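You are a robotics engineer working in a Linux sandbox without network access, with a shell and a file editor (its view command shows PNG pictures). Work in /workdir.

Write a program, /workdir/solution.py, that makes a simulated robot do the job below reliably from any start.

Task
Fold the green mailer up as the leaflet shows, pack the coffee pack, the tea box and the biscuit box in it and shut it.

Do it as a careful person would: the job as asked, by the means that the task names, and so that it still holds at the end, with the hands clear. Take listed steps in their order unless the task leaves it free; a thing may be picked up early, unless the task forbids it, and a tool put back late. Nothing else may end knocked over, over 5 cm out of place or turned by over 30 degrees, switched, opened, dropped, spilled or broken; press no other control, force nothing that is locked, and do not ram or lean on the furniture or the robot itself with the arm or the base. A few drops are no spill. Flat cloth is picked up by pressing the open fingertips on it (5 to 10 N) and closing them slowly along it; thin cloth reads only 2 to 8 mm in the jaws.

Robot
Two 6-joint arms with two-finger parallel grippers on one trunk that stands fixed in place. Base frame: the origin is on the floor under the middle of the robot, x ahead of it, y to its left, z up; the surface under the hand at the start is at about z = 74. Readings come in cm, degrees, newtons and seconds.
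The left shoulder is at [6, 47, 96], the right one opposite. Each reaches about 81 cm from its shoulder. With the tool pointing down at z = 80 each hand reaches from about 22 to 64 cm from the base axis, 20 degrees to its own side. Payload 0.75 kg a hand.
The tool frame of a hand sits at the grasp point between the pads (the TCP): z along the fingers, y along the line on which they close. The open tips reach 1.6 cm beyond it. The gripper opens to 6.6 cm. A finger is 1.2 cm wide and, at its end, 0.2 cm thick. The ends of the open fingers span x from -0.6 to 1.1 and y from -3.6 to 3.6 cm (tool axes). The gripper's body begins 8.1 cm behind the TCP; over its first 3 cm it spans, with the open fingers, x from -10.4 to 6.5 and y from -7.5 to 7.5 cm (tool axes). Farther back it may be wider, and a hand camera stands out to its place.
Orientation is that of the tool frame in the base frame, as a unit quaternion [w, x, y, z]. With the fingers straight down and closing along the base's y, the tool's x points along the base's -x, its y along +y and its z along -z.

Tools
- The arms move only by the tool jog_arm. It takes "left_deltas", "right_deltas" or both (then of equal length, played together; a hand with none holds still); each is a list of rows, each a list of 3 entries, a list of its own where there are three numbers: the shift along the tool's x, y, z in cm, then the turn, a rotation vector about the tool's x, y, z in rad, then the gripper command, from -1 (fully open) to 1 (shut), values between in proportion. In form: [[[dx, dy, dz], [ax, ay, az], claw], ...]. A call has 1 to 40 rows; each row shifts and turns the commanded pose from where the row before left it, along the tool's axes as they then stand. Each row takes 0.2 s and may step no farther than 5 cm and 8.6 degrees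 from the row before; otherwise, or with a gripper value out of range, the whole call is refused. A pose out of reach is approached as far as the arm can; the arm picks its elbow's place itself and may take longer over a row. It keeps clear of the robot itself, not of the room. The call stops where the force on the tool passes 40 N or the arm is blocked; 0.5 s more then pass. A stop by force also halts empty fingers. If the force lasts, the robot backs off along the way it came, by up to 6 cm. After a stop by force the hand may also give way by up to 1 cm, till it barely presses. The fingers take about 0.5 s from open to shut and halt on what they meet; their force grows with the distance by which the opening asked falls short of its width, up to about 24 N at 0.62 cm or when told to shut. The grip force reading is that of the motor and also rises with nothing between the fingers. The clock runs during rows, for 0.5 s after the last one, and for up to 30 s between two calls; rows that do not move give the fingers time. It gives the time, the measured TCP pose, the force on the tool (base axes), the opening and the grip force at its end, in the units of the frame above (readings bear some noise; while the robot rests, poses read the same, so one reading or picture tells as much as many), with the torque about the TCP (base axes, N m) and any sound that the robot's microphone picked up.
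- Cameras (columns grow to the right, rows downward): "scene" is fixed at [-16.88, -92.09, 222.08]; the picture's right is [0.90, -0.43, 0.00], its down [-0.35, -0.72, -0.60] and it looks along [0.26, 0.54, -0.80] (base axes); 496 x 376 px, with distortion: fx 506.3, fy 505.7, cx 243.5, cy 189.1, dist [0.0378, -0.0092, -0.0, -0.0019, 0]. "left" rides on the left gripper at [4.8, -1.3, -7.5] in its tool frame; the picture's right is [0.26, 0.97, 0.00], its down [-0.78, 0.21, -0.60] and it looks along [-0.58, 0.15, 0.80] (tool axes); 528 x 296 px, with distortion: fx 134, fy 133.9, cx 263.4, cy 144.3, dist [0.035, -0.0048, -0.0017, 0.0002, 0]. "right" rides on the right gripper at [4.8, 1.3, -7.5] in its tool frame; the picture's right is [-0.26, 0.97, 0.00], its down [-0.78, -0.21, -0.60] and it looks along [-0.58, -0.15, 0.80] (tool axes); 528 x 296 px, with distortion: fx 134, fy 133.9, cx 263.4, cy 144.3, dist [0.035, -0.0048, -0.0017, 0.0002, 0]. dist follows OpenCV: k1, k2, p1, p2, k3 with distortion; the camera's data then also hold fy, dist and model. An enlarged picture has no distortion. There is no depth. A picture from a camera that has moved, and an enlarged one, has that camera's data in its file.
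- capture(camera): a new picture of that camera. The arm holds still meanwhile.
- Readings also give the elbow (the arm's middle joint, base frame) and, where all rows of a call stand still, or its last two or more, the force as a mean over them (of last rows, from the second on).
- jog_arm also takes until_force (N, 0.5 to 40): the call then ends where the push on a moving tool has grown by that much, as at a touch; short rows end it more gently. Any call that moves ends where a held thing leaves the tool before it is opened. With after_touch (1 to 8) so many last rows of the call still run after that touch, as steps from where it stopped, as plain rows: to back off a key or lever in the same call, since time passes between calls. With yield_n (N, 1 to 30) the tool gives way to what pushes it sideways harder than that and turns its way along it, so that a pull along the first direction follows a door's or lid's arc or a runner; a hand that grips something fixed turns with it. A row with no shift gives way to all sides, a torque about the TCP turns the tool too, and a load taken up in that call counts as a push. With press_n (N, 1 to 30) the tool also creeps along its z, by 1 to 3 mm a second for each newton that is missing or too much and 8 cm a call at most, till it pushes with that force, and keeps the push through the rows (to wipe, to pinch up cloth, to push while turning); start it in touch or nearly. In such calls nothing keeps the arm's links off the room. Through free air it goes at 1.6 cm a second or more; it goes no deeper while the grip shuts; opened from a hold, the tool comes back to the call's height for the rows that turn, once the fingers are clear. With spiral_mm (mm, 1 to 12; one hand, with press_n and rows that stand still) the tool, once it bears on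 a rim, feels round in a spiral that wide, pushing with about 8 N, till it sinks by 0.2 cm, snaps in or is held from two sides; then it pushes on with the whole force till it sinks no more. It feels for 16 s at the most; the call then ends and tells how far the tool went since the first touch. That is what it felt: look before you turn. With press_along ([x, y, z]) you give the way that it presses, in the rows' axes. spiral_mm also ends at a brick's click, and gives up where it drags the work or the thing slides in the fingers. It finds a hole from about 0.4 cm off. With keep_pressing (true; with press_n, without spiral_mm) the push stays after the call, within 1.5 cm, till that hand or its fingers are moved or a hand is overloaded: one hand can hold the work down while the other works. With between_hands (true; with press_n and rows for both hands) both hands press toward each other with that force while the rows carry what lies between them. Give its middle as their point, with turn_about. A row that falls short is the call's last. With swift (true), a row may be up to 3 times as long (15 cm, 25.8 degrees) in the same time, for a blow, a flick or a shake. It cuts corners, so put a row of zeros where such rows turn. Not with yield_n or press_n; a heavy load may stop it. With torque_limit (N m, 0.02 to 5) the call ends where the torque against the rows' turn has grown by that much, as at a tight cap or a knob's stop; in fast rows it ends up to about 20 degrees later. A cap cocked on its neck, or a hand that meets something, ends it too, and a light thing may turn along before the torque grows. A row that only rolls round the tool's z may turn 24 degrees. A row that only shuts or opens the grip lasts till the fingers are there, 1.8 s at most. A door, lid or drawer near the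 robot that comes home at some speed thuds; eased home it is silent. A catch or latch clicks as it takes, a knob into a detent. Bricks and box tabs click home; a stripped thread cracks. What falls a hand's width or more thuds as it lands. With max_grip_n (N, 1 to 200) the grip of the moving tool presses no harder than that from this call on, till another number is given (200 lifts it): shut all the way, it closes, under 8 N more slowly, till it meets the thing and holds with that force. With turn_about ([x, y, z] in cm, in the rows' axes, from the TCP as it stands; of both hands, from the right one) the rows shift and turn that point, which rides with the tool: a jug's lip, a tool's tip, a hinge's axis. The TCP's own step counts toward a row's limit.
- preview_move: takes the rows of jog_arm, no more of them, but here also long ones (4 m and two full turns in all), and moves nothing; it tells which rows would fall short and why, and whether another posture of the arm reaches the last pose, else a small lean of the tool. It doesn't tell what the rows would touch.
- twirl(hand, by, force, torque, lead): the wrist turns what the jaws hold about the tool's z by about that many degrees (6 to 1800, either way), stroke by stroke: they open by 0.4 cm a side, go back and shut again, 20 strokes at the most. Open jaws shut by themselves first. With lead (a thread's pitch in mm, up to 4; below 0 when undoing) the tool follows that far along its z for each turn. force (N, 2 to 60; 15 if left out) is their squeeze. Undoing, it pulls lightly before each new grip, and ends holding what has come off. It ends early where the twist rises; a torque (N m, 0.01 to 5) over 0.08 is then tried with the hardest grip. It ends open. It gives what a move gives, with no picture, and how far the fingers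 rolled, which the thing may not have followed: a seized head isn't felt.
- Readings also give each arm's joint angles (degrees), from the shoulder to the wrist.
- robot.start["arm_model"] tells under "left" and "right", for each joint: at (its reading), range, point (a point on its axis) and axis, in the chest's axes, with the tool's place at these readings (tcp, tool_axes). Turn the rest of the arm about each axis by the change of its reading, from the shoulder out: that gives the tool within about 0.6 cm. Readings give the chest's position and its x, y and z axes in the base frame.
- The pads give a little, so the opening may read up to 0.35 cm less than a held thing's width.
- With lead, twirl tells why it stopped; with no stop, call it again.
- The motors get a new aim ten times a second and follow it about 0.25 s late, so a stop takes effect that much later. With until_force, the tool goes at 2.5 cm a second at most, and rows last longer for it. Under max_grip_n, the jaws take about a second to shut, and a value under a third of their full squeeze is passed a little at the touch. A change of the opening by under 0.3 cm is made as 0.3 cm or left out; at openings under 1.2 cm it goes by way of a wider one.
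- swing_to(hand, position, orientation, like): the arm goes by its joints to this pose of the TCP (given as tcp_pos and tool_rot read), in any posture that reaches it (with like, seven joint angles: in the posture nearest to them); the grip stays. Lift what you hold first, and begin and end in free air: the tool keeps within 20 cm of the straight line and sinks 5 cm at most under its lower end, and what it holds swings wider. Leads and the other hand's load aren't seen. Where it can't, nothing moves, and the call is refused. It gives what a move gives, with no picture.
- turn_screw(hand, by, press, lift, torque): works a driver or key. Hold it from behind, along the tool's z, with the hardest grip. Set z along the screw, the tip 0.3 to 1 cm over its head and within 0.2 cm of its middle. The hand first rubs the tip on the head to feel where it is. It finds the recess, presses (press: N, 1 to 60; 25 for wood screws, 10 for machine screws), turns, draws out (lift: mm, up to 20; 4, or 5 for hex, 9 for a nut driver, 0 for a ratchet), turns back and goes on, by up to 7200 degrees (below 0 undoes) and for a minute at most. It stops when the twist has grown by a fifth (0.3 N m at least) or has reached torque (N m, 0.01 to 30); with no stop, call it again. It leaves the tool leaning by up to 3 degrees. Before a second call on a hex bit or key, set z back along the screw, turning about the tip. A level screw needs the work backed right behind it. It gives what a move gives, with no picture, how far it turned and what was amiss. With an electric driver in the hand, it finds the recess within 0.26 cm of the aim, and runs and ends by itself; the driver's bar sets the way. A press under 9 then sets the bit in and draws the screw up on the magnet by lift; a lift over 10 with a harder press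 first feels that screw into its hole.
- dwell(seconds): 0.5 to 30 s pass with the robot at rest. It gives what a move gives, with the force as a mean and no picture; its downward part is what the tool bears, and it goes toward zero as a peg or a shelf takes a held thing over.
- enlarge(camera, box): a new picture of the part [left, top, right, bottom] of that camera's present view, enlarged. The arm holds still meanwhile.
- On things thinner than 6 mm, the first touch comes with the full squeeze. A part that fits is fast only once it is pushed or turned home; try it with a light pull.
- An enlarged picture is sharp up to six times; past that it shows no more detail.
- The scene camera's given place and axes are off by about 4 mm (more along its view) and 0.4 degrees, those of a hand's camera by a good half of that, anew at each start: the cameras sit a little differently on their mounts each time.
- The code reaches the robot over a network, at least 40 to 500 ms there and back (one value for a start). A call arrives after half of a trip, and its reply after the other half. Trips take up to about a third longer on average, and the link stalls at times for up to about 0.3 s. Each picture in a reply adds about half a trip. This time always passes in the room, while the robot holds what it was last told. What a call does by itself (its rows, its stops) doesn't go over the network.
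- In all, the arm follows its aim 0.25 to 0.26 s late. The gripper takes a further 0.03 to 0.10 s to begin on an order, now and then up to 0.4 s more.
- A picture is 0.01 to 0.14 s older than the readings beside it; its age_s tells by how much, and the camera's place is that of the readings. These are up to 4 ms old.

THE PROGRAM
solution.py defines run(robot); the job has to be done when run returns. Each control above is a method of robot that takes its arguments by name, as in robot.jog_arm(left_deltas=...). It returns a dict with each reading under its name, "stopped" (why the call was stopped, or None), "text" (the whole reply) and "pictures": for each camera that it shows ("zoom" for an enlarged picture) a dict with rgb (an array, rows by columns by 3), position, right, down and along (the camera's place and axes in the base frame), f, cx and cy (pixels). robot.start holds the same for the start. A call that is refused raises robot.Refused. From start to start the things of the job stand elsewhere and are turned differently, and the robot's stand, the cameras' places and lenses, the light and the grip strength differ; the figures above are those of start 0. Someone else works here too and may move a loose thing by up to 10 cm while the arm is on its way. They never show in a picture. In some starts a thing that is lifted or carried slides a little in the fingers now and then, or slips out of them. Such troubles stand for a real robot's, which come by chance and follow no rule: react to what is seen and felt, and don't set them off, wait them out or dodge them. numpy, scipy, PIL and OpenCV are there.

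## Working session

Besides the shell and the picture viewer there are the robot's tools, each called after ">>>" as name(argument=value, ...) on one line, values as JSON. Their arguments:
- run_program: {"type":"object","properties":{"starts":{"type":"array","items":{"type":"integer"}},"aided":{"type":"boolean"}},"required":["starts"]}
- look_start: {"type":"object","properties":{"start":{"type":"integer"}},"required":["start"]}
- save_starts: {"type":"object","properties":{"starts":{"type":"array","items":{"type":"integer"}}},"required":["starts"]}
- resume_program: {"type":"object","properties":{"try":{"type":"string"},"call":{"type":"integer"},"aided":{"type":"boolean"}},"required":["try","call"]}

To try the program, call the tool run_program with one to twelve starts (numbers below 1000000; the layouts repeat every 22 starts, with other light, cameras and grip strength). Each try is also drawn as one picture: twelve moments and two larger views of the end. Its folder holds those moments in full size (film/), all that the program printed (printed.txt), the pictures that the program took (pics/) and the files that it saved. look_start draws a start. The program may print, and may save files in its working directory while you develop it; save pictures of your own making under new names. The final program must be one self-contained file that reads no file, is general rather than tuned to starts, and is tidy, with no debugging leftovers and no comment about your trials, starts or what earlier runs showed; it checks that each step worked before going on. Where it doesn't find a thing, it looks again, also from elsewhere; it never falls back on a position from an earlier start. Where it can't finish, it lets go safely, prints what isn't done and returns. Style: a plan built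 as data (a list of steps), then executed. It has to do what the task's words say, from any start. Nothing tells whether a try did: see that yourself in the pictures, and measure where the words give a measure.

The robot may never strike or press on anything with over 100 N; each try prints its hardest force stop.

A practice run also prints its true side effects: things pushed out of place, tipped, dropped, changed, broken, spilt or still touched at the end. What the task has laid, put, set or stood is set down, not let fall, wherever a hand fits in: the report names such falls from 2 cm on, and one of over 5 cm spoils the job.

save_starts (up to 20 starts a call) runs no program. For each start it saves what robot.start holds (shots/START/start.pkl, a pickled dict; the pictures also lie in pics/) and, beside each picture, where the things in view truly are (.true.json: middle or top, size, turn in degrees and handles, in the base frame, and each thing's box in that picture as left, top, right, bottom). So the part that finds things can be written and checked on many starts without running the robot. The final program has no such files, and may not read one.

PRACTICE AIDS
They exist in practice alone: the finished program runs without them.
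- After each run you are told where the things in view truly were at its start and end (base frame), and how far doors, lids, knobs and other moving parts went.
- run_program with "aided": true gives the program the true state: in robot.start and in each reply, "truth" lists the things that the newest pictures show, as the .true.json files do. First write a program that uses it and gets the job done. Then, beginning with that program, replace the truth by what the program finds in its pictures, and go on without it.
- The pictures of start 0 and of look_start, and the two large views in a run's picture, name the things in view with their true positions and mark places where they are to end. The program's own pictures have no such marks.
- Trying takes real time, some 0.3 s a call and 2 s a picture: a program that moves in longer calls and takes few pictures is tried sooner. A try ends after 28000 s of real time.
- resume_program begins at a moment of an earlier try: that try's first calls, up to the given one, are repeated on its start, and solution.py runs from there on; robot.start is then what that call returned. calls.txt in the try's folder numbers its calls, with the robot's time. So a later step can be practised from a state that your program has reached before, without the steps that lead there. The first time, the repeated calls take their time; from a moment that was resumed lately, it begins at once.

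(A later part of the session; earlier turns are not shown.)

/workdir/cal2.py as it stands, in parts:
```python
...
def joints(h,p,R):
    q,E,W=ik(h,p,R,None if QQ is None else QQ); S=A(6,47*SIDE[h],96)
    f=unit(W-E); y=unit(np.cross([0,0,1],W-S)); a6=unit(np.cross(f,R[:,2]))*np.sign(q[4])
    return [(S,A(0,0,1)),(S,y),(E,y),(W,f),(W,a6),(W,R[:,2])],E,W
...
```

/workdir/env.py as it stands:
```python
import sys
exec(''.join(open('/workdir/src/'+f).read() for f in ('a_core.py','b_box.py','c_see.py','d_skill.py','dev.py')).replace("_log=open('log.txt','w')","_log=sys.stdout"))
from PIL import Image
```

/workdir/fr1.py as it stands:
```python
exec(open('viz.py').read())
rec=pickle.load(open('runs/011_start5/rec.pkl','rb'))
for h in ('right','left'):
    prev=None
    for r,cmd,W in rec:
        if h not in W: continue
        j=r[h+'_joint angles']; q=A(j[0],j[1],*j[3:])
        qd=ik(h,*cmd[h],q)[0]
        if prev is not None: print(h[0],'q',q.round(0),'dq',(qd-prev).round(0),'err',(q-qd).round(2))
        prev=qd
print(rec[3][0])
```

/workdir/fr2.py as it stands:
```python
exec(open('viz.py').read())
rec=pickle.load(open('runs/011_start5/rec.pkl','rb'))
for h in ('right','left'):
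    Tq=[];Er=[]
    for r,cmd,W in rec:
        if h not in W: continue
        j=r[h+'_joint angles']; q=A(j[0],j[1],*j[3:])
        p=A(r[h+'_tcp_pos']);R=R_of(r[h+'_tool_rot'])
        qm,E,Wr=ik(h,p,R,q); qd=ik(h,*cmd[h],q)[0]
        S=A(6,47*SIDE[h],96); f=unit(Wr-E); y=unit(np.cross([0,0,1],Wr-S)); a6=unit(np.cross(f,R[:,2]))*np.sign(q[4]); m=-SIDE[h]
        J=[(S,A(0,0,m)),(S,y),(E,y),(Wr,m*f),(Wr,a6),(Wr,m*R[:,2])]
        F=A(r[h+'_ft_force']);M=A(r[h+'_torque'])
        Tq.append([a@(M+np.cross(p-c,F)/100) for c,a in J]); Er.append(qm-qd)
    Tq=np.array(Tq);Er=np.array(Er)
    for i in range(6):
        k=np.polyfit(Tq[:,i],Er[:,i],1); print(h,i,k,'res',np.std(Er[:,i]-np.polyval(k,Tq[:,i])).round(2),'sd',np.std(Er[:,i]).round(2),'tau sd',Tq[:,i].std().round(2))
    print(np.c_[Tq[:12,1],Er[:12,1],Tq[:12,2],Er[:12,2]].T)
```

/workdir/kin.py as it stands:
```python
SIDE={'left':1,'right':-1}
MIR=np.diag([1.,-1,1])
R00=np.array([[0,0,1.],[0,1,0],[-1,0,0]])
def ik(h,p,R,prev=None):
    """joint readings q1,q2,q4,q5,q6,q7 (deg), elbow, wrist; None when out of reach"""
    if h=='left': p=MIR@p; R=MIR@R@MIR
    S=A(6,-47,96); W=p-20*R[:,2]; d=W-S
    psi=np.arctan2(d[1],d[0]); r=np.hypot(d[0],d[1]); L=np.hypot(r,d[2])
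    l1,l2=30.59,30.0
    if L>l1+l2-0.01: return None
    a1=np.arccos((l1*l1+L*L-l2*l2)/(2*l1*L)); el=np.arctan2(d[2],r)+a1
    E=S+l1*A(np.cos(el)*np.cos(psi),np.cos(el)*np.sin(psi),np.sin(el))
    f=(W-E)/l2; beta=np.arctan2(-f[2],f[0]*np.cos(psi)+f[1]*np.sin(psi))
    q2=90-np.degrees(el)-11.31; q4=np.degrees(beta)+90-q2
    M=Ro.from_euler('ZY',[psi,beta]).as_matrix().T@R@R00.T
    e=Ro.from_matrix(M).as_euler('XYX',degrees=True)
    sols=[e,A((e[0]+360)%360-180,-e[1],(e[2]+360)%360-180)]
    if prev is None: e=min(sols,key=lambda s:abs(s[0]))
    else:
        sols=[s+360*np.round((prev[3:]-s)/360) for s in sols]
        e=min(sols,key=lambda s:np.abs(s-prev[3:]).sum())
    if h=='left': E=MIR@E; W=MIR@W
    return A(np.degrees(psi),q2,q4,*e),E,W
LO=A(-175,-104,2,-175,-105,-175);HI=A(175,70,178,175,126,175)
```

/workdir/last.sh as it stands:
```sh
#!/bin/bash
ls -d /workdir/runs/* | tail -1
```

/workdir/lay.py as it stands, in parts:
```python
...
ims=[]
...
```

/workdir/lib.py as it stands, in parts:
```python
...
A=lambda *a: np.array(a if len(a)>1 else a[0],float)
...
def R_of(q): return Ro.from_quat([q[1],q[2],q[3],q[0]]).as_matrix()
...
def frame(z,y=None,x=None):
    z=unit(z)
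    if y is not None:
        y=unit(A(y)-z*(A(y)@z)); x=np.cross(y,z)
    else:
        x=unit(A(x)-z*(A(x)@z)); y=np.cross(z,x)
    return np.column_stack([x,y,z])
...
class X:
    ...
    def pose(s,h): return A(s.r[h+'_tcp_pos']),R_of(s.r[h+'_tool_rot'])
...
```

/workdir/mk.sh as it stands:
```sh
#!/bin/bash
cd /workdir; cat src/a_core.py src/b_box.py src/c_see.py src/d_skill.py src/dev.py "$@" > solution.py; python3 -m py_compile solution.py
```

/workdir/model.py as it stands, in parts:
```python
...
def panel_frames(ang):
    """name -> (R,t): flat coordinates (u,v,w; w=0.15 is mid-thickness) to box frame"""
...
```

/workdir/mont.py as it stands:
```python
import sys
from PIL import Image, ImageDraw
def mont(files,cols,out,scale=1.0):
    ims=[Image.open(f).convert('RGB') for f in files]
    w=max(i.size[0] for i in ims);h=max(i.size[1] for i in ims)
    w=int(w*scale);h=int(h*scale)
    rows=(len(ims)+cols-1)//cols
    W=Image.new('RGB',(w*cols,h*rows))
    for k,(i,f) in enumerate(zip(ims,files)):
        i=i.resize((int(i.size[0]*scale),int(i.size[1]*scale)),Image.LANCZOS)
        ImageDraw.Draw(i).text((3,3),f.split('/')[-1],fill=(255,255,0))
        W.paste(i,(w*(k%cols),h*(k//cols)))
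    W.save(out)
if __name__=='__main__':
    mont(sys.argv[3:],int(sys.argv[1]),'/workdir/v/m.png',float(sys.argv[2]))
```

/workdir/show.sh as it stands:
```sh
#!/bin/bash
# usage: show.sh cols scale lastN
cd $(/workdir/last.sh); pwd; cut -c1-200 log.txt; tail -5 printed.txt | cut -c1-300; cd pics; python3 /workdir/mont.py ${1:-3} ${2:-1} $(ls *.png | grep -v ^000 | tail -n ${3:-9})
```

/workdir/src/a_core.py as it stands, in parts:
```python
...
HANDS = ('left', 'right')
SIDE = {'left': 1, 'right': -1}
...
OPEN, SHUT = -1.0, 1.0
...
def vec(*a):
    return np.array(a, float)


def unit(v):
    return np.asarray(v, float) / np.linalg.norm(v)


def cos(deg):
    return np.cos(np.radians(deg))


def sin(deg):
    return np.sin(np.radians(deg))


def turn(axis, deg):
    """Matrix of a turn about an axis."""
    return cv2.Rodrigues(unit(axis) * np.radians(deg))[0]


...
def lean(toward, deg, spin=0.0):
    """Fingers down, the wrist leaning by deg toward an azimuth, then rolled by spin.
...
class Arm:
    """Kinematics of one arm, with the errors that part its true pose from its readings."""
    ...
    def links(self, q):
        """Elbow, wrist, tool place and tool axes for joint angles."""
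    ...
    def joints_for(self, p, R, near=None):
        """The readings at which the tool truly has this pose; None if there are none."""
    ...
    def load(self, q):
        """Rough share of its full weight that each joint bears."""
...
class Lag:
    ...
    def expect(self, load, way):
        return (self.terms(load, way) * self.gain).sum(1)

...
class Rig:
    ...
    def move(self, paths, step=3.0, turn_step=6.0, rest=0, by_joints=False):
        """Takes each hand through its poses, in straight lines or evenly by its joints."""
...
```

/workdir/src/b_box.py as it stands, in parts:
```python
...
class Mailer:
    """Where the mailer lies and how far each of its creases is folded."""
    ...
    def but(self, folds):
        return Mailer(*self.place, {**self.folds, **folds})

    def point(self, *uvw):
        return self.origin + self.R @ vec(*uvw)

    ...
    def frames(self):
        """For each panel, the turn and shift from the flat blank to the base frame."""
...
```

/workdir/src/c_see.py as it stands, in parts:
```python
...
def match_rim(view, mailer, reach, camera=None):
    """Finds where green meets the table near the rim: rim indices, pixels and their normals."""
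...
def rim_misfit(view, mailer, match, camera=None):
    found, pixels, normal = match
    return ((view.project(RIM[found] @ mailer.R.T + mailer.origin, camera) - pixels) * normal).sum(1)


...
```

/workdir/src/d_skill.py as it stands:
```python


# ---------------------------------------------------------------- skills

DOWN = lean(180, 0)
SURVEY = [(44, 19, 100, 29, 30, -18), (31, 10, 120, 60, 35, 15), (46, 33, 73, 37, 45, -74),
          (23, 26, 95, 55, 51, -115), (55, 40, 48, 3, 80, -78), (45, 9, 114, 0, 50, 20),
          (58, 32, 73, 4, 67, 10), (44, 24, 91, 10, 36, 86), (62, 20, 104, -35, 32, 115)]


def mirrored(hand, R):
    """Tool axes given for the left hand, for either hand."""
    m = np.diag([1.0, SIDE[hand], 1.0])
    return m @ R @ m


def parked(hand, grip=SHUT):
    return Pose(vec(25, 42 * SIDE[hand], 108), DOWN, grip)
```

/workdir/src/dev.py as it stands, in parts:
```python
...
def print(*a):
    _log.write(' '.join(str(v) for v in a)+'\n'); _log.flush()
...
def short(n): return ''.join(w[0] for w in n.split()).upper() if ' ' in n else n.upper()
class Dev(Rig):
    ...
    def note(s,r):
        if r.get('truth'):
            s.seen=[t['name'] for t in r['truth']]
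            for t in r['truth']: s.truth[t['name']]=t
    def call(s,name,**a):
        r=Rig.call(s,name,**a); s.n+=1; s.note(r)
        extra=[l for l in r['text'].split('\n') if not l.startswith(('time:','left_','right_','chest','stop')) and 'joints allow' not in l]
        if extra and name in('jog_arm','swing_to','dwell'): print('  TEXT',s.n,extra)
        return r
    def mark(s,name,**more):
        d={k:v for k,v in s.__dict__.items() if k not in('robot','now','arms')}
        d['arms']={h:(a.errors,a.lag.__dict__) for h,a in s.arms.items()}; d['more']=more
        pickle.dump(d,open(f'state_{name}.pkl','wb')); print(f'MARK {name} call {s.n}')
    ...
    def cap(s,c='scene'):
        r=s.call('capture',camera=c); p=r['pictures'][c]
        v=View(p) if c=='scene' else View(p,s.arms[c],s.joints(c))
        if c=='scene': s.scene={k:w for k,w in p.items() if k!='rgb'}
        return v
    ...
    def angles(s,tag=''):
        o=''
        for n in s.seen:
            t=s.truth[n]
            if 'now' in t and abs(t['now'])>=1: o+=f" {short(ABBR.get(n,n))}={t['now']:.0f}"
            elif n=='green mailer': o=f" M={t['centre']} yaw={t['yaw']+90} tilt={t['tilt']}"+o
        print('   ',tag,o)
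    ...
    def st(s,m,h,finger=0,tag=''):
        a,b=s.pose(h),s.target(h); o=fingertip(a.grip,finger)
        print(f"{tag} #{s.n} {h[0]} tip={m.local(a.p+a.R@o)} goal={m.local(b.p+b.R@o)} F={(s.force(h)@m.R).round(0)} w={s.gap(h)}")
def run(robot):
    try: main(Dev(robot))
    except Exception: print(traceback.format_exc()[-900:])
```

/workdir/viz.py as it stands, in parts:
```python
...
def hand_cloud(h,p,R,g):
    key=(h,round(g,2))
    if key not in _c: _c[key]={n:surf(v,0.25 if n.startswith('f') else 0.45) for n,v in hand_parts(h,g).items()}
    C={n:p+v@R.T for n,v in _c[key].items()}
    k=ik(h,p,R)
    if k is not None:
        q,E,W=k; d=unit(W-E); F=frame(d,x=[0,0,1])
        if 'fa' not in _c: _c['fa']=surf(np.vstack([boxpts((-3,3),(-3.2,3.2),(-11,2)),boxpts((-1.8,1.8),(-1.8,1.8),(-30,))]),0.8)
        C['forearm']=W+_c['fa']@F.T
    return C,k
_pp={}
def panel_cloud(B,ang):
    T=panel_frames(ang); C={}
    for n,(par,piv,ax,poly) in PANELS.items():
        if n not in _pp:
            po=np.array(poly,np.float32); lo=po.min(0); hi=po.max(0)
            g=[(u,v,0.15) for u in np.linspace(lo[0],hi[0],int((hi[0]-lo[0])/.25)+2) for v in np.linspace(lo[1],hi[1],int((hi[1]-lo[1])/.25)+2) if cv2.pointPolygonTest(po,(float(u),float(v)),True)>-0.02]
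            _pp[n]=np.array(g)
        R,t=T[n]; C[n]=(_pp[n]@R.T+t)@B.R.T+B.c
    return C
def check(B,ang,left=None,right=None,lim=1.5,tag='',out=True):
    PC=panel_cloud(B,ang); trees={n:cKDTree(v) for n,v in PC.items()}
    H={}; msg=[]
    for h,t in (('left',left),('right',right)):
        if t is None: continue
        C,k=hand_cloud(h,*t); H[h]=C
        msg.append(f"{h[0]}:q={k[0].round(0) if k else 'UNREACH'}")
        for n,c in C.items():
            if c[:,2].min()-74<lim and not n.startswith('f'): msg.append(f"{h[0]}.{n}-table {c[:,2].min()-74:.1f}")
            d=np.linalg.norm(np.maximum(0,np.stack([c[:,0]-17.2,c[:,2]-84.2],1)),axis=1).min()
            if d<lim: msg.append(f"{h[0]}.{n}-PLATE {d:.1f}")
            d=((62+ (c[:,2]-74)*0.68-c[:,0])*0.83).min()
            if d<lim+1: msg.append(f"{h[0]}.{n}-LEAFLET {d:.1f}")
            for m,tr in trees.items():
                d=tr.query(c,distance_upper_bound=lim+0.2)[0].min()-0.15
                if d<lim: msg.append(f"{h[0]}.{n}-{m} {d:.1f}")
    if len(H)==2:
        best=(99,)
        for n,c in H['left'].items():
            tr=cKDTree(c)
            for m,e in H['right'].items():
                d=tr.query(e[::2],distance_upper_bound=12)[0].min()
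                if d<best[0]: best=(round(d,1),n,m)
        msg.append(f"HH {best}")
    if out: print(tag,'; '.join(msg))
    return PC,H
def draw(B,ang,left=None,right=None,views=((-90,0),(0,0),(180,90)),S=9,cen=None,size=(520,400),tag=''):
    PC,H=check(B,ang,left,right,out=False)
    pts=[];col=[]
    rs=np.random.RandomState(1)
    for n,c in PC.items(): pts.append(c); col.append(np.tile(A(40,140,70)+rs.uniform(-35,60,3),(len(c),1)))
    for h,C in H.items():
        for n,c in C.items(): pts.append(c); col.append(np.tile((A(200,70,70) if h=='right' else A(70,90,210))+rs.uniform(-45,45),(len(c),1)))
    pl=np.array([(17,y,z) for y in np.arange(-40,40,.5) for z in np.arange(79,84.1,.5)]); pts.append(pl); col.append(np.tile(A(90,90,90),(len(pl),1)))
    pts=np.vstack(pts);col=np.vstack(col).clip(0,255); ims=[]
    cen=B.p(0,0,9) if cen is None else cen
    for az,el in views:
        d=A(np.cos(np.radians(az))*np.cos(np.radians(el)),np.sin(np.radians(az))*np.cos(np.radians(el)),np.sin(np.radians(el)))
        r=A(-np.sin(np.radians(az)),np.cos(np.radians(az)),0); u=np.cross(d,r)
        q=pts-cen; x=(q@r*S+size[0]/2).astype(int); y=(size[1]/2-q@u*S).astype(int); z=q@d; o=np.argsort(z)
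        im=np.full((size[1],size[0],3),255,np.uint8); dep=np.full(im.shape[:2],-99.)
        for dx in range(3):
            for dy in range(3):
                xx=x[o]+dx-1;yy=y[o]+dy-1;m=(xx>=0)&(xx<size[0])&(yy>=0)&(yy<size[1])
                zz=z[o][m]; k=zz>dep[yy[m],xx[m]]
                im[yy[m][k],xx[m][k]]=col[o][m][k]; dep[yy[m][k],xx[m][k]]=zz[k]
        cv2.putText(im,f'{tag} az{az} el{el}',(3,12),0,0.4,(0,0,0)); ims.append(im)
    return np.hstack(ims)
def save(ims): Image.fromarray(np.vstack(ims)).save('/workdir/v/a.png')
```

```bash
cd /workdir && ./show.sh 4 0.7 12
```

```text
/workdir/runs/012_start5
/workdir/runs/012_start5 True
left [ 0.26  1.16 -0.22  0.1  -0.24  0.26]
right [ 0.16  1.26 -0.32  0.   -0.14  0.16]
left [-0.14  0.16  0.58 -0.   -0.14 -0.14]
right [ 0.06  0.46  0.28 -0.    0.16  0.06]
[28.   5.5  9. ] 1.0186155
      M=[28.8, 5.4, 74.1] yaw=10.0 tilt=0
left [ 0.3  0.7  0.2 -0.3  0.4  0.4] [-0.43  0.01 -0.85] [40.03  7.   90.97]
left [-0.1  0.7  0.  -0.2  0.1  0.4] [-0.05  0.11 -0.55] [37.66 16.47 89.74]
left [-0.2  0.   0.3 -0.1 -0.1 -0.7] [ 0.13  0.22 -0.21] [42.17 -2.35 94.66]
left [ 0.1  0.4 -0.1  0.1  0.1 -0.1] [-0.07 -0.1  -0.27] [47.4  15.46 90.48]
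left [-0.2  0.4 -0.3 -0.  -0.1 -0.4] [ 0.25  0.   -0.22] [38.68 -1.11 96.41]
left [ 0.   0.2  0.1 -0.1 -0.4  0.1] [ 0.05 -0.02 -0.16] [33.08 19.96 88.33]
left [-0.   0.1 -0.2  0.1 -0.1  0.1] [ 0.04 -0.12  0.03] [32.91  1.46 90.76]
left [ 0.   0.4 -0.1  0.6 -0.1 -0.2] [-0.04 -0.12 -0.28] [43.85  7.45 90.67]
left [-0.3  0.1 -0.   0.7  0.  -0.7] [ 0.1   0.15 -0.15] [34.93  5.88 88.53]
right [ 0.4  0.6  0.4 -0.8  0.1  0.7] [-0.44 -0.07 -0.88] [40.02 -7.05 90.94]
right [ 0.1  0.8  0.   0.8 -0.2  0.1] [-0.02  0.11 -0.5 ] [ 37.69 -16.25  89.79]
right [-0.2  0.3 -0.2 -0.6  0.3 -0.5] [ 0.2  -0.21 -0.3 ] [42.23  2.36 94.56]
right [-0.2  0.2  0.4  0.2 -0.1 -1. ] [-0.06 -0.2  -0.36] [ 47.41 -15.77  90.39]
right [-0.2  0.4 -0.7  0.5  0.6  0.1] [ 0.04  0.01 -0.02] [38.47  1.12 96.61]
right [-0.2  0.1 -0.3 -0.1 -0.  -0.1] [0.24 0.01 0.08] [ 33.26 -19.97  88.58]
right [-0.1 -0.1  0.5  0.5 -0.3 -0.3] [-0.12 -0.07 -0.16] [32.75 -1.65 90.57]
right [ 0.   0.2 -0.1  0.3  0.2  0. ] [-0.06  0.04 -0.15] [43.82 -7.54 90.8 ]
right [-0.3 -0.1  0.2  0.6 -0.2 -0.6] [ 0.07 -0.16 -0.06] [34.9  -5.89 88.61]
[29.16  5.09  9.35] [(140, 0.23), (114, 0.28), (61, 0.27), (134, 0.23), (84, 0.49), (131, 0.44), (129, 0.37), (94, 0.32), (104, 0.24), (143, 0.33), (163, 0.38), (152, 0.31), (157, 0.45), (92, 0.26), (
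[-0.01  0.21 -0.06  1.12 -1.63 -2.03 -0.19 -0.07  0.03 -0.18 -0.05  0.16 -0.21  0.01  0.14  0.05 -0.25]
[[ 0.08  0.41  0.03  0.   -0.01  0.07]
 [ 0.    1.58  0.12 -0.72  0.43  0.  ]
 [-0.19 -0.61 -0.46 -0.22 -0.19 -0.3 ]
 [ 0.   -0.71 -0.07  0.06 -0.05  0.  ]]
[ 0.59  0.56 -0.35 -3.33  0.62  1.47 -0.3  -0.43 -0.04  0.19 -0.05  0.08  0.03  0.02 -0.18 -0.03  0.24]
[[ 0.07  0.2   0.11 -0.07 -0.06  0.05]
 [ 0.    1.77  0.17 -0.59  0.4   0.  ]
 [-0.12 -0.52 -0.44 -0.19 -0.25 -0.24]
 [ 0.   -0.72  0.08  0.37  0.1   0.  ]]
MARK cal call 42
 #44 l tip=[0.02 8.16 1.94] goal=[-0.  8.  2.] F=[ 0. -1.  3.] w=0.0
 #44 r tip=[-0.08 -8.11  1.86] goal=[-0. -8.  2.] F=[-1. -1.  2.] w=0.0
 #45 l tip=[0.09 7.92 0.47] goal=[-0.   8.   0.3] F=[-4.  6.  9.] w=0.0
 #45 r tip=[-0.14 -8.05  0.49] goal=[-0.  -8.   0.3] F=[-3. -3.  6.] w=0.0
 #46 l tip=[0.13 7.78 0.48] goal=[0. 8. 0.] F=[-5. 11. 15.] w=0.0
 #46 r tip=[ 0.07 -7.93  0.47] goal=[-0. -8.  0.] F=[-7. -8. 12.] w=0.0
 #47 l tip=[0.16 7.71 0.41] goal=[-0.   8.  -0.3] F=[-6. 15. 22.] w=0.0
 #47 r tip=[ 0.13 -7.86  0.41] goal=[ 0.  -8.  -0.3] F=[-8. -9. 12.] w=0.0
 #48 l tip=[0.56 7.75 0.44] goal=[-0.   8.  -0.3] F=[-3. 12. 17.] w=0.0
 #48 r tip=[ 0.39 -7.71  0.52] goal=[ 0.  -8.  -0.3] F=[5. 5. 0.] w=0.0
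 #49 l tip=[0.47 7.83 0.43] goal=[-0.   8.  -0.3] F=[-2. 13. 16.] w=0.0
 #49 r tip=[ 0.36 -7.7   0.52] goal=[ 0.  -8.  -0.3] F=[5. 4. 0.] w=0.0
 #50 l tip=[0.48 7.81 0.42] goal=[-0.   8.  -0.3] F=[-5. 11. 13.] w=0.0
 #50 r tip=[ 0.45 -7.63  0.53] goal=[-0.  -8.  -0.3] F=[5. 4. 1.] w=0.0
 #51 l tip=[0.44 7.9  0.39] goal=[-0.   8.  -0.3] F=[-5. 10. 12.] w=0.0
 #51 r tip=[ 0.44 -7.48  0.49] goal=[ 0.  -8.  -0.3] F=[3. 5. 2.] w=0.0
      M=[30.5, -2.2, 74.2] yaw=6.0 tilt=0
MARK drag call 53
```

```bash
cd /workdir && cat > fr3.py <<'EOF'
exec(open('viz.py').read())
import glob
Tq=[];Er=[]
for f in sorted(glob.glob('runs/0*/rec.pkl')):
  rec=pickle.load(open(f,'rb'))
  for e in rec:
    r,cmd=e[:2]
    if r['stopped']: continue
    for h in ('left','right'):
        j=r[h+'_joint angles']; q=A(j[0],j[1],*j[3:])
        p=A(r[h+'_tcp_pos']);R=R_of(r[h+'_tool_rot'])
        F=A(r[h+'_ft_force']);M=A(r[h+'_torque'])
        if np.linalg.norm(F)<12: continue
        qm,E,Wr=ik(h,p,R,q); qd=ik(h,*cmd[h],q)[0]
        S=A(6,47*SIDE[h],96); f=unit(Wr-E); y=unit(np.cross([0,0,1],Wr-S)); a6=unit(np.cross(f,R[:,2]))*np.sign(q[4]); m=-SIDE[h]
        J=[(S,A(0,0,m)),(S,y),(E,y),(Wr,m*f),(Wr,a6),(Wr,m*R[:,2])]
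        Tq.append([a@(M+np.cross(p-c,F)/100) for c,a in J]); Er.append(qm-qd)
Tq=np.array(Tq);Er=np.array(Er); print(len(Tq))
im=np.full((300,1500,3),255,np.uint8)
for i in range(5):
    k=np.polyfit(Tq[:,i],Er[:,i],1); print(i,k,'res',np.std(Er[:,i]-np.polyval(k,Tq[:,i])).round(2),'tau',Tq[:,i].min().round(1),Tq[:,i].max().round(1),'err',Er[:,i].min().round(1),Er[:,i].max().round(1))
    sx=140/np.abs(Tq[:,i]).max(); sy=140/np.abs(Er[:,i]).max()
    cv2.line(im,(i*300,150),(i*300+300,150),(200,200,200)); cv2.line(im,(i*300+150,0),(i*300+150,300),(200,200,200))
    for t,e in zip(Tq[:,i],Er[:,i]): cv2.circle(im,(int(i*300+150+t*sx),int(150-e*sy)),2,(0,0,0))
Image.fromarray(im).save('v/a.png')
EOF
python3 fr3.py; ./show.sh 3 0.8 6 >/dev/null
```

```text
2
0 [-0.13 -0.16] res 0.0 tau -0.3 0.4 err -0.2 -0.1
1 [-0.15  0.02] res 0.0 tau 2.1 2.7 err -0.4 -0.3
2 [ 0.49 -2.12] res 0.0 tau 3.8 4.2 err -0.2 -0.0
3 [0.91 0.16] res 0.0 tau -0.2 0.2 err -0.0 0.3
4 [-0.1   0.57] res 0.0 tau 2.8 3.1 err 0.3 0.3
```

View /workdir/v/a.png

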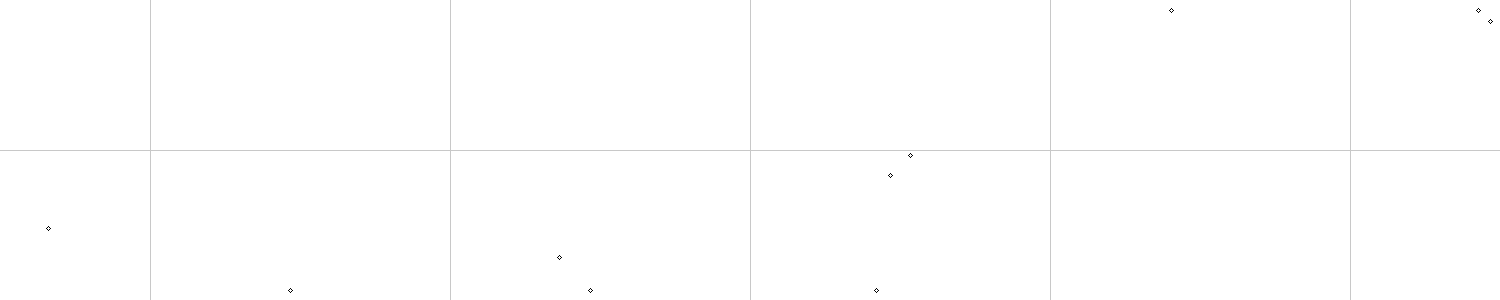

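View /workdir/v/m.png

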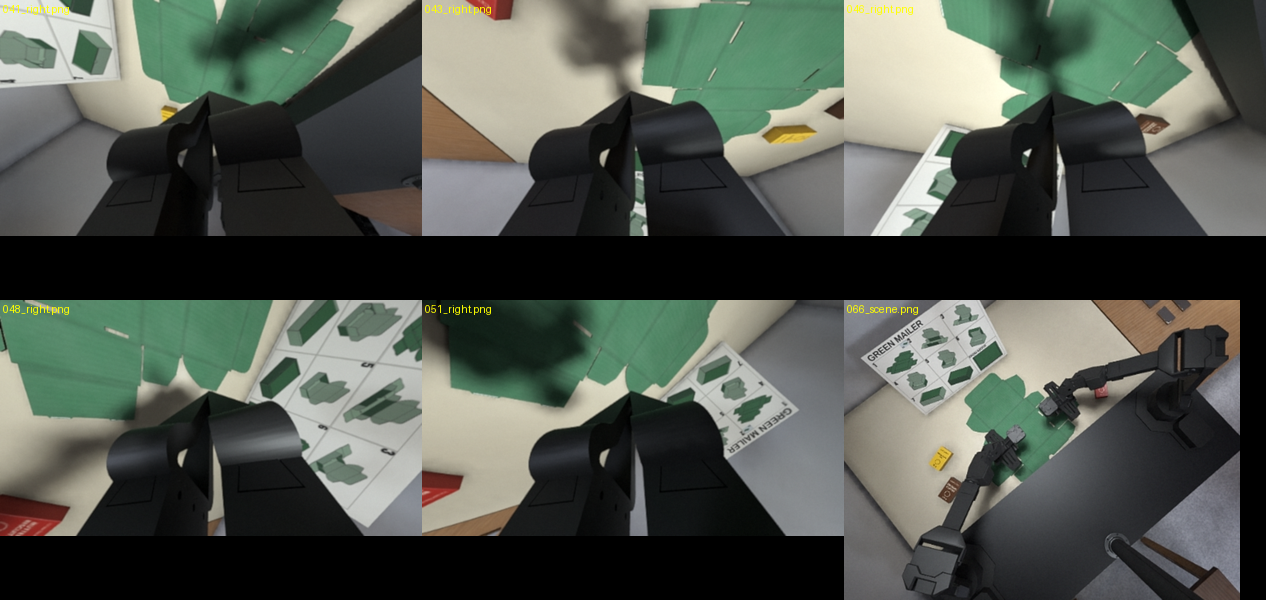

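```bash
cd /workdir && mkdir -p old && mv lib.py kin.py model.py cal1.py cal2.py fr1.py fr2.py fr3.py geo0.py sil.py top.py rect.py lay.py old/ && python3 - <<'EOF'
s=open('viz.py').read(); open('old/viz.py','w').write(s)
s="exec(open('/workdir/env.py').read())\nA=lambda *a: np.array(a,float)\nARMS={h:Arm(h) for h in HANDS}\n"+s.split('\n',1)[1]
s=s.replace("""    k=ik(h,p,R)
    if k is not None:
        q,E,W=k; d=unit(W-E); F=frame(d,x=[0,0,1])""","""    k=ARMS[h].joints_for(p,R)
    if k is not None:
        E,W=ARMS[h].links(k)[:2]; d=unit(W-E); y=unit(np.cross(d,Z)); F=np.column_stack([np.cross(y,d),y,d])""")
s=s.replace("T=panel_frames(ang)","T=B.but(ang).frames()").replace("C[n]=(_pp[n]@R.T+t)@B.R.T+B.c","C[n]=_pp[n]@R.T+t")
s=s.replace("{k[0].round(0) if k else 'UNREACH'}","{k.round(0) if k is not None else 'UNREACH'}").replace("B.p(0,0,9)","B.point(0,0,9)").replace("-{m} {d:.1f}","-{short(m)} {d:.1f}")
open('viz.py','w').write(s)
d=open('src/dev.py').read()
d=d.replace("s.n+=1; s.note(r)\n","s.n+=1; s.note(r)\n        if name=='jog_arm' and not r['stopped']: REC.append({h:(s.joints(h),s.goal[h],s.way[h],s.arms[h].lag.expect(s.arms[h].load(s.goal[h]),s.way[h]),r[h+'_ft_force'],r[h+'_torque']) for h in HANDS})\n")
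d=d.replace("def run(robot):","REC=[]\ndef run(robot):")+"    pickle.dump(REC,open('rec.pkl','wb'))\n"
open('src/dev.py','w').write(d)
EOF
cat >> src/c_see.py <<'EOF'


def locate_flat(views, mailer):
    for reach, scale in ((14, 3.0), (8, 1.5), (4, 0.7), (2, 0.4)):
        matches = [match_rim(v, mailer, reach) for v in views]
        fit = least_squares(lambda x: np.concatenate([rim_misfit(v, Mailer(*x), m) for v, m in zip(views, matches)]),
                            mailer.place, loss='cauchy', f_scale=scale)
        mailer = Mailer(*fit.x)
    return mailer
EOF
cat > t2.py <<'EOF'
exec(open('viz.py').read())
m=Mailer(30,0,0); ims=[]
hold=m.pose((-1,6,0.3),lean(90,20,0))
for spin in (90,-90):
  for th,fr,ln in ((0,1,58),(30,.8,58),(60,.8,58),(90,.8,58),(115,.8,58)):
    Rr=turn(-Y,th); tip=vec(6.15,0,.15)+Rr@(vec(19.5,-11.3,0.45)-vec(6.15,0,.15))
    P=m.pose(tip,turn(-Y,th*fr)@lean(-90,ln,spin),OPEN,int(np.sign(-spin)))
    f={'back wall':th,'right wing':25}
    check(m,f,hold,P,tag=f'{spin} {th}')
    if spin==90 and th in(0,60,115): ims.append(draw(m,f,hold,P))
save(ims)
EOF
python3 t2.py
```

```text
90 0 l:q=[ 56.  34. 106.  26.  26. -57.]; l.fing+-FLOOR -0.1; l.fing--FLOOR -0.1; r:q=[ 24.  51.  86.  81.  52. -36.]; r.fing--RW 0.0; HH (99,)
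90 30 l:q=[ 56.  34. 106.  26.  26. -57.]; l.fing+-FLOOR -0.1; l.fing--FLOOR -0.1; r:q=[ 28.  34. 107. -77. -42. 107.]; r.fing--RW -0.1; HH (99,)
90 60 l:q=[ 56.  34. 106.  26.  26. -57.]; l.fing+-FLOOR -0.1; l.fing--FLOOR -0.1; r:q=[ 36.  23. 127. -41. -44.  58.]; r.fing--RW -0.1; HH (np.float64(9.5), 'd405', 'fing+')
90 90 l:q=[ 56.  34. 106.  26.  26. -57.]; l.fing+-FLOOR -0.1; l.fing--FLOOR -0.1; l.rail-LID -0.1; l.rail-LW -0.1; r:q=[ 50.  24. 142. -10. -66.  18.]; r.fing--RW -0.1; HH (np.float64(6.9), 'd405', 'fing+')
90 115 l:q=[ 56.  34. 106.  26.  26. -57.]; l.fing+-FLOOR -0.1; l.fing+-LID 0.0; l.fing+-LW 0.3; l.fing--FLOOR -0.1; l.rail-LID -0.1; l.rail-LW -0.1; l.body-LID -0.1; l.body-FLAP 0.8; l.body-LW -0.1; l.d405-LID -0.1; l.d405-FLAP 0.3; l.wrist-LID -0.0; l.wrist-FLAP 0.1; l.wrist-LW -0.1; l.forearm-FLAP 0.9; r:q=[ 63.  38. 145.   5. -94.  -1.]; r.fing+-PLATE 0.3; r.fing--RW -0.1; r.rail-PLATE 0.0; r.body-PLATE 0.1; r.wrist-PLATE 0.0; r.forearm-PLATE 0.0; HH (np.float64(7.6), 'd405', 'fing+')
-90 0 l:q=[ 56.  34. 106.  26.  26. -57.]; l.fing+-FLOOR -0.1; l.fing--FLOOR -0.1; r:q=[ 24.  50.  87.  82.  52. 143.]; r.fing+-RW 0.0; HH (99,)
-90 30 l:q=[ 56.  34. 106.  26.  26. -57.]; l.fing+-FLOOR -0.1; l.fing--FLOOR -0.1; r:q=[ 28.  34. 108. -76. -42. -74.]; r.fing+-RW -0.1; HH (99,)
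-90 60 l:q=[ 56.  34. 106.  26.  26. -57.]; l.fing+-FLOOR -0.1; l.fing--FLOOR -0.1; r:q=[  37.   23.  127.  -40.  -44. -123.]; r.fing+-RW -0.1; HH (np.float64(9.4), 'd405', 'fing-')
-90 90 l:q=[ 56.  34. 106.  26.  26. -57.]; l.fing+-FLOOR -0.1; l.fing--FLOOR -0.1; l.rail-LID -0.1; l.rail-LW -0.1; r:q=[  50.   24.  142.  -10.  -67. -162.]; r.fing+-RW -0.1; HH (np.float64(6.9), 'd405', 'fing-')
-90 115 l:q=[ 56.  34. 106.  26.  26. -57.]; l.fing+-FLOOR -0.1; l.fing+-LID 0.0; l.fing+-LW 0.3; l.fing--FLOOR -0.1; l.rail-LID -0.1; l.rail-LW -0.1; l.body-LID -0.1; l.body-FLAP 0.8; l.body-LW -0.1; l.d405-LID -0.1; l.d405-FLAP 0.3; l.wrist-LID -0.0; l.wrist-FLAP 0.1; l.wrist-LW -0.1; l.forearm-FLAP 0.9; r:q=UNREACH; r.fing+-RW -0.1; r.fing--PLATE 0.3; r.rail-PLATE 0.0; r.body-PLATE 0.1; r.d405-table 0.2; r.d405-PLATE 0.8; r.d405-RFE 1.4; r.d405-RIW 0.8; r.wrist-PLATE 0.0; HH (np.float64(7.6), 'd405', 'fing-')
```

```bash
cd /workdir && sed -i 's/best=(round(d,1),n,m)/best=(round(float(d),1),n,m)/' viz.py && cat > t2.py <<'EOF'
exec(open('viz.py').read())
m=Mailer(30,0,0); ims=[]
hold=m.pose((0,5,0.3),lean(90,20,0))
for spin in (90,):
  for th,ro,ln in ((0,0,58),(30,0,58),(50,0,58),(70,0,58),(70,15,70),(70,30,80)):
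    Rr=turn(-Y,th); tip=vec(6.15,0,.15)+Rr@(vec(19.5,-11.3,0.3)-vec(6.15,0,.15))
    P=m.pose(tip,turn(-Y,ro)@lean(-90,ln,spin),OPEN,int(np.sign(-spin)))
    f={'back wall':th,'right wing':25}
    check(m,f,hold,P,tag=f'{spin} {th}',lim=2.5)
    if th in(0,70) and ro==0: ims.append(draw(m,f,hold,P))
save(ims)
EOF
python3 t2.py
```

```text
90 0 l:q=[ 55.  35. 103.  25.  27. -55.]; l.fing+-FLOOR -0.1; l.fing--FLOOR -0.1; r:q=[ 24.  51.  86.  81.  52. -36.]; r.fing--LID 1.9; r.fing--RW 0.1; r.rail-table 2.0; HH (99,)
90 30 l:q=[ 55.  35. 103.  25.  27. -55.]; l.fing+-FLOOR -0.1; l.fing--FLOOR -0.1; r:q=[ 25.  39.  92.  78.  52. -31.]; r.fing--LID 1.8; r.fing--RW -0.1; HH (99,)
90 50 l:q=[ 55.  35. 103.  25.  27. -55.]; l.fing+-FLOOR -0.1; l.fing--FLOOR -0.1; r:q=[ 26.  31. 100.  79.  51. -29.]; r.fing--LID 1.8; r.fing--RW -0.1; HH (99,)
90 70 l:q=[ 55.  35. 103.  25.  27. -55.]; l.fing+-FLOOR -0.1; l.fing--FLOOR -0.1; l.rail-LID 1.6; l.rail-LW 1.6; r:q=[ 29.  23. 109.  81.  49. -30.]; r.fing+-LID 1.5; r.fing+-FLAP 1.2; r.fing+-RW 2.3; r.fing--LID 1.8; r.fing--RW -0.0; HH (10.2, 'd405', 'fing+')
90 70 l:q=[ 55.  35. 103.  25.  27. -55.]; l.fing+-FLOOR -0.1; l.fing--FLOOR -0.1; l.rail-LID 1.6; l.rail-LW 1.6; r:q=[ 27.  24. 118. -76. -55. 113.]; r.fing--LID 1.9; r.fing--RW 0.1; HH (10.0, 'd405', 'fing+')
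90 70 l:q=[ 55.  35. 103.  25.  27. -55.]; l.fing+-FLOOR -0.1; l.fing--FLOOR -0.1; l.rail-LID 1.6; l.rail-LW 1.6; r:q=[ 26.  29. 121. -67. -68.  87.]; r.fing--LID 1.9; r.fing--RW 0.2; HH (9.9, 'd405', 'fing+')
```

View /workdir/v/a.png

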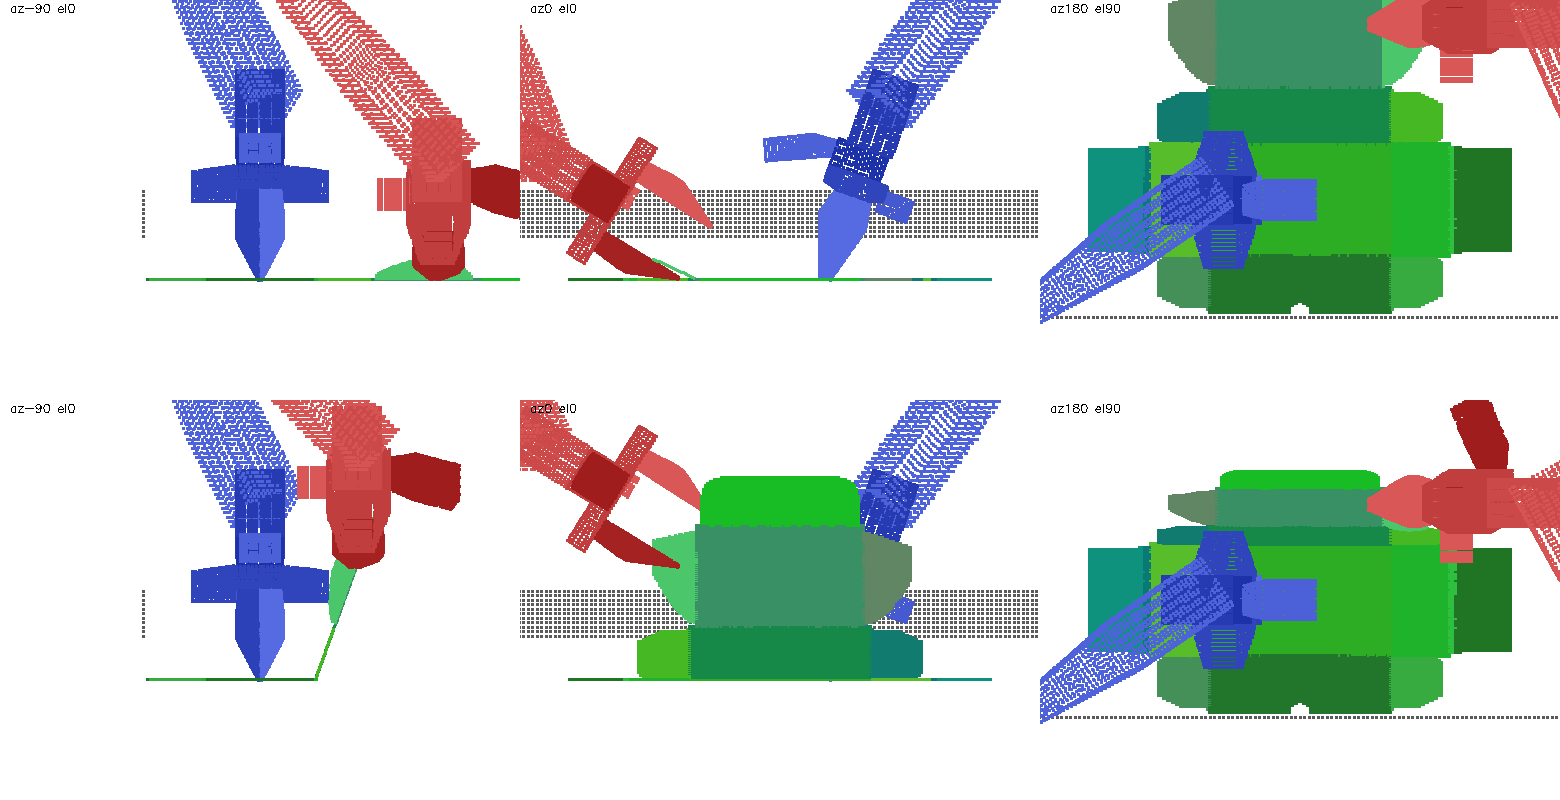

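```bash
cd /workdir && cat > e.py <<'EOF'
def main(x):
    m=Mailer(*x.load('/workdir/runs/012_start5/state_drag.pkl')['m'])
    m=locate_flat([x.cap(h) for h in HANDS],m); print(m.place)
    H=lambda u,v,w:m.pose((u,v,w),lean(90,20))
    E=lambda v,w,ln=35:m.pose((19.8,v,w),lean(-90,ln,90),OPEN,-1)
    x.move({'left':H(19.8,5,6),'right':E(-15.3,6)},by_joints=True)
    x.move({'left':[H(19.8,5,1.5),H(19.8,5,-0.2)],'right':[E(-15.3,2),E(-15.3,1)]},step=1.5,rest=1); x.st(m,'left'); x.st(m,'right',-1)
    x.move({'right':E(-15.3,0)},step=0.5,rest=1); x.st(m,'right',-1); x.cap('right')
    x.move({'right':E(-14.2,0)},step=0.3,rest=1); x.st(m,'right',-1); x.cap('right')
    r=5.02
    for a,b in ((0,14),(14,28),(28,42)):
        x.move({'right':[E(-9.18-r*cos(t),0.1+r*sin(t)) for t in np.linspace(a,b,4)[1:]]},rest=1); x.st(m,'right',-1); x.cap('right'); x.angles()
    x.move({'right':[E(-9.18-7*cos(42),0.1+7*sin(42)),E(-17,4)]},rest=1); x.cap('right'); x.angles()
    x.move({'left':[H(19.8,5,3),H(0,5,3),H(0,5,1.5),H(0,5,-0.2)],'right':[E(-17,4,58),E(-16,2,58),E(-16,1,58),E(-16,0.35,58)]},rest=1); x.st(m,'left'); x.st(m,'right',-1)
    x.mark('wing',m=m.place)
    def F(th,v=-11.3):
        return m.pose(vec(6.15,0,.15)+turn(-Y,th)@(vec(19.8,v,0.35)-vec(6.15,0,.15)),lean(-90,58,90),OPEN,-1)
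    x.move({'right':F(0)},step=1,rest=1); x.st(m,'right',-1); x.cap('right'); x.angles()
    for a,b in ((0,15),(15,40),(40,65)):
        x.move({'right':[F(t) for t in np.linspace(a,b,6)[1:]]},rest=1); x.st(m,'right',-1); x.cap('right'); x.angles()
    x.move({'right':[F(55),F(40),F(35,-18)]},rest=1); x.cap('right'); x.angles(); x.cap(); x.angles()
    x.mark('bw1',m=m.place)
EOF
./mk.sh e.py
```

```text
(no output)
```

>>> resume_program(try="012_start5", call=53, aided=true)

```text
start 5: the program ran to its end; ended at 139 s after 28 calls; force stops 0; side effects: welcome is still touched; picture: runs/013_start5/film.png
truly, at the start (base frame, cm): green mailer middle [28.8, 5.4, 74.1], turned -80.0 degrees; coffee pack middle [33.4, 35.1, 75.6], turned -163.0 degrees; green mailer inside top [29.2, 5.5, 74.3], turned -80.0 degrees; tea box middle [45.6, 30.5, 75.5], turned -164.0 degrees; biscuit box middle [27.5, -37.1, 75.3], turned -123.0 degrees; green mailer right outer wall middle [31.1, -7.9, 74.1], turned to 0.0 degrees (shut 90.0, open 0.0); green mailer right back ear middle [40.0, -5.6, 74.1], turned to 0.0 degrees (shut 90.0, open 0.0); green mailer right wall top middle [31.7, -11.3, 74.1], turned to 0.0 degrees (shut 90.0, open 0.0); green mailer right inner wall middle [32.3, -14.7, 74.1], turned to 0.0 degrees (shut 90.0, open 0.0); green mailer right front ear middle [22.0, -8.7, 74.1], turned to -0.0 degrees (shut 90.0, open 0.0); green mailer back wall middle [38.0, 7.0, 74.1], turned to -0.0 degrees (shut 90.0, open 0.0); green mailer right lid wing middle [49.1, -2.8, 74.1], turned to 0.0 degrees (shut 90.0, open 0.0); green mailer front wall middle [19.7, 3.9, 74.1], turned to 0.0 degrees (shut 90.0, open 0.0); green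 mailer left back ear middle [35.7, 19.5, 74.1], turned to 0.0 degrees (shut 90.0, open 0.0); green mailer lid middle [47.0, 8.5, 74.1], turned to -0.0 degrees (shut 90.0, open 0.0); green mailer left inner wall middle [25.4, 25.5, 74.1], turned to 0.0 degrees (shut 90.0, open 0.0)
truly, at the end (base frame, cm): green mailer middle [30.7, -2.4, 74.1], turned -84.0 degrees; coffee pack middle [33.4, 35.1, 75.6], turned -163.0 degrees; green mailer inside top [31.0, -2.4, 74.3], turned -84.0 degrees; tea box middle [45.6, 30.5, 75.5], turned -164.0 degrees; biscuit box middle [27.5, -37.1, 75.3], turned -123.0 degrees; green mailer left outer wall middle [29.3, 11.0, 74.2], turned to 0.2 degrees (shut 90.0, open 0.0); green mailer front wall middle [21.4, -3.4, 74.2], turned to 0.1 degrees (shut 90.0, open 0.0); green mailer back wall middle [39.9, -1.5, 74.1], turned to 0.0 degrees (shut 90.0, open 0.0); green mailer left front ear middle [20.2, 9.3, 74.2], turned to 0.0 degrees (shut 90.0, open 0.0); green mailer left back ear middle [38.5, 11.2, 74.2], turned to 0.1 degrees (shut 90.0, open 0.0); green mailer right lid wing middle [50.3, -12.0, 74.2], turned to 0.1 degrees (shut 90.0, open 0.0); green mailer left inner wall middle [28.5, 17.9, 74.2], turned to -0.0 degrees (shut 90.0, open 0.0); green mailer right back ear middle [41.1, -14.2, 74.2], turned to 0.0 degrees (shut 90.0, open 0.0); green mailer right outer wall middle [32.0, -15.9, 74.2], turned to 0.0 degrees (shut 90.0, open 0.0); green mailer lid middle [49.0, -0.5, 74.2], turned to -0.0 degrees (shut 90.0, open 0.0); green mailer left lid wing middle [47.9, 11.0, 74.2], turned to 0.1 degrees (shut 90.0, open 0.0)
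truly, parts that move: green mailer right outer wall turns from 90 (shut) to 0 (open) degrees: 0 at the start, 0 to 0.2 on the way, 0 at the end; green mailer right back ear turns from 90 (shut) to 0 (open) degrees: 0 at the start, 0 to 0 on the way, 0 at the end; green mailer right wall top turns from 90 (shut) to 0 (open) degrees: 0 at the start, 0 to 0 on the way, -0 at the end; green mailer right inner wall turns from 90 (shut) to 0 (open) degrees: 0 at the start, 0 to 0 on the way, -0 at the end; green mailer right front ear turns from 90 (shut) to 0 (open) degrees: -0 at the start, -0 to -0 on the way, 0 at the end; green mailer back wall turns from 90 (shut) to 0 (open) degrees: -0 at the start, -0 to -0 on the way, 0 at the end; green mailer right lid wing turns from 90 (shut) to 0 (open) degrees: 0 at the start, 0 to 1 on the way, 0.1 at the end; green mailer front wall turns from 90 (shut) to 0 (open) degrees: 0 at the start, 0 to 0.2 on the way, 0.1 at the end
```

```bash
cd /workdir && ./show.sh 4 0.7 12
```

```text
/workdir/runs/013_start5
[30.76 -2.45  5.3 ]
 #57 l tip=[19.94  5.22  0.36] goal=[19.8  5.  -0.2] F=[-2.  3.  8.] w=0.0
 #57 r tip=[ 19.68 -15.54   0.83] goal=[ 19.8 -15.3   1. ] F=[ 0. -0.  2.] w=6.57
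 #58 r tip=[ 19.56 -15.56  -0.07] goal=[ 19.8 -15.3   0. ] F=[-7. -3.  6.] w=6.57
 #60 r tip=[ 20.   -14.76  -0.03] goal=[ 19.8 -14.2   0. ] F=[-10.  -6.   3.] w=6.61
 #62 r tip=[ 19.75 -14.04   1.27] goal=[ 19.8  -14.05   1.31] F=[ 2.  1. -4.] w=6.57
      M=[30.6, -2.2, 74.2] yaw=6.0 tilt=0 RW=1
 #64 r tip=[ 19.74 -13.73   2.28] goal=[ 19.8  -13.61   2.46] F=[-2.  0. -4.] w=6.57
      M=[30.6, -2.2, 74.2] yaw=6.0 tilt=0 RW=1
 #66 r tip=[ 19.76 -13.     3.41] goal=[ 19.8  -12.91   3.46] F=[-1. -0. -4.] w=6.57
      M=[30.6, -2.3, 74.2] yaw=6.0 tilt=0 RW=1
      M=[30.6, -2.3, 74.2] yaw=6.0 tilt=0 RW=1
 #70 l tip=[0.03 5.01 0.31] goal=[-0.   5.  -0.2] F=[-1.  4. 12.] w=0.0
 #70 r tip=[ 19.84 -16.06   0.44] goal=[ 19.8  -16.     0.35] F=[-9. -2.  3.] w=6.57
MARK wing call 70
 #71 r tip=[ 19.83 -11.39   0.29] goal=[ 19.8  -11.3    0.35] F=[-8. -3.  4.] w=6.57
      M=[30.6, -2.4, 74.1] yaw=6.0 tilt=0
 #73 r tip=[ 19.26 -11.34   3.82] goal=[ 19.28 -11.3    3.88] F=[ 9.  2. -5.] w=6.57
      M=[30.6, -2.4, 74.1] yaw=6.0 tilt=0
 #75 r tip=[ 16.63 -11.37   8.98] goal=[ 16.48 -11.3    9.08] F=[ 8.  3. -3.] w=6.57
      M=[30.6, -2.4, 74.1] yaw=6.0 tilt=0
 #77 r tip=[ 11.88 -11.35  12.52] goal=[ 11.74 -11.3   12.61] F=[ 8.  2. -2.] w=6.57
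      M=[30.6, -2.4, 74.1] yaw=6.0 tilt=0
      M=[30.7, -2.4, 74.1] yaw=6.0 tilt=0
      M=[30.7, -2.4, 74.1] yaw=6.0 tilt=0
MARK bw1 call 81
```

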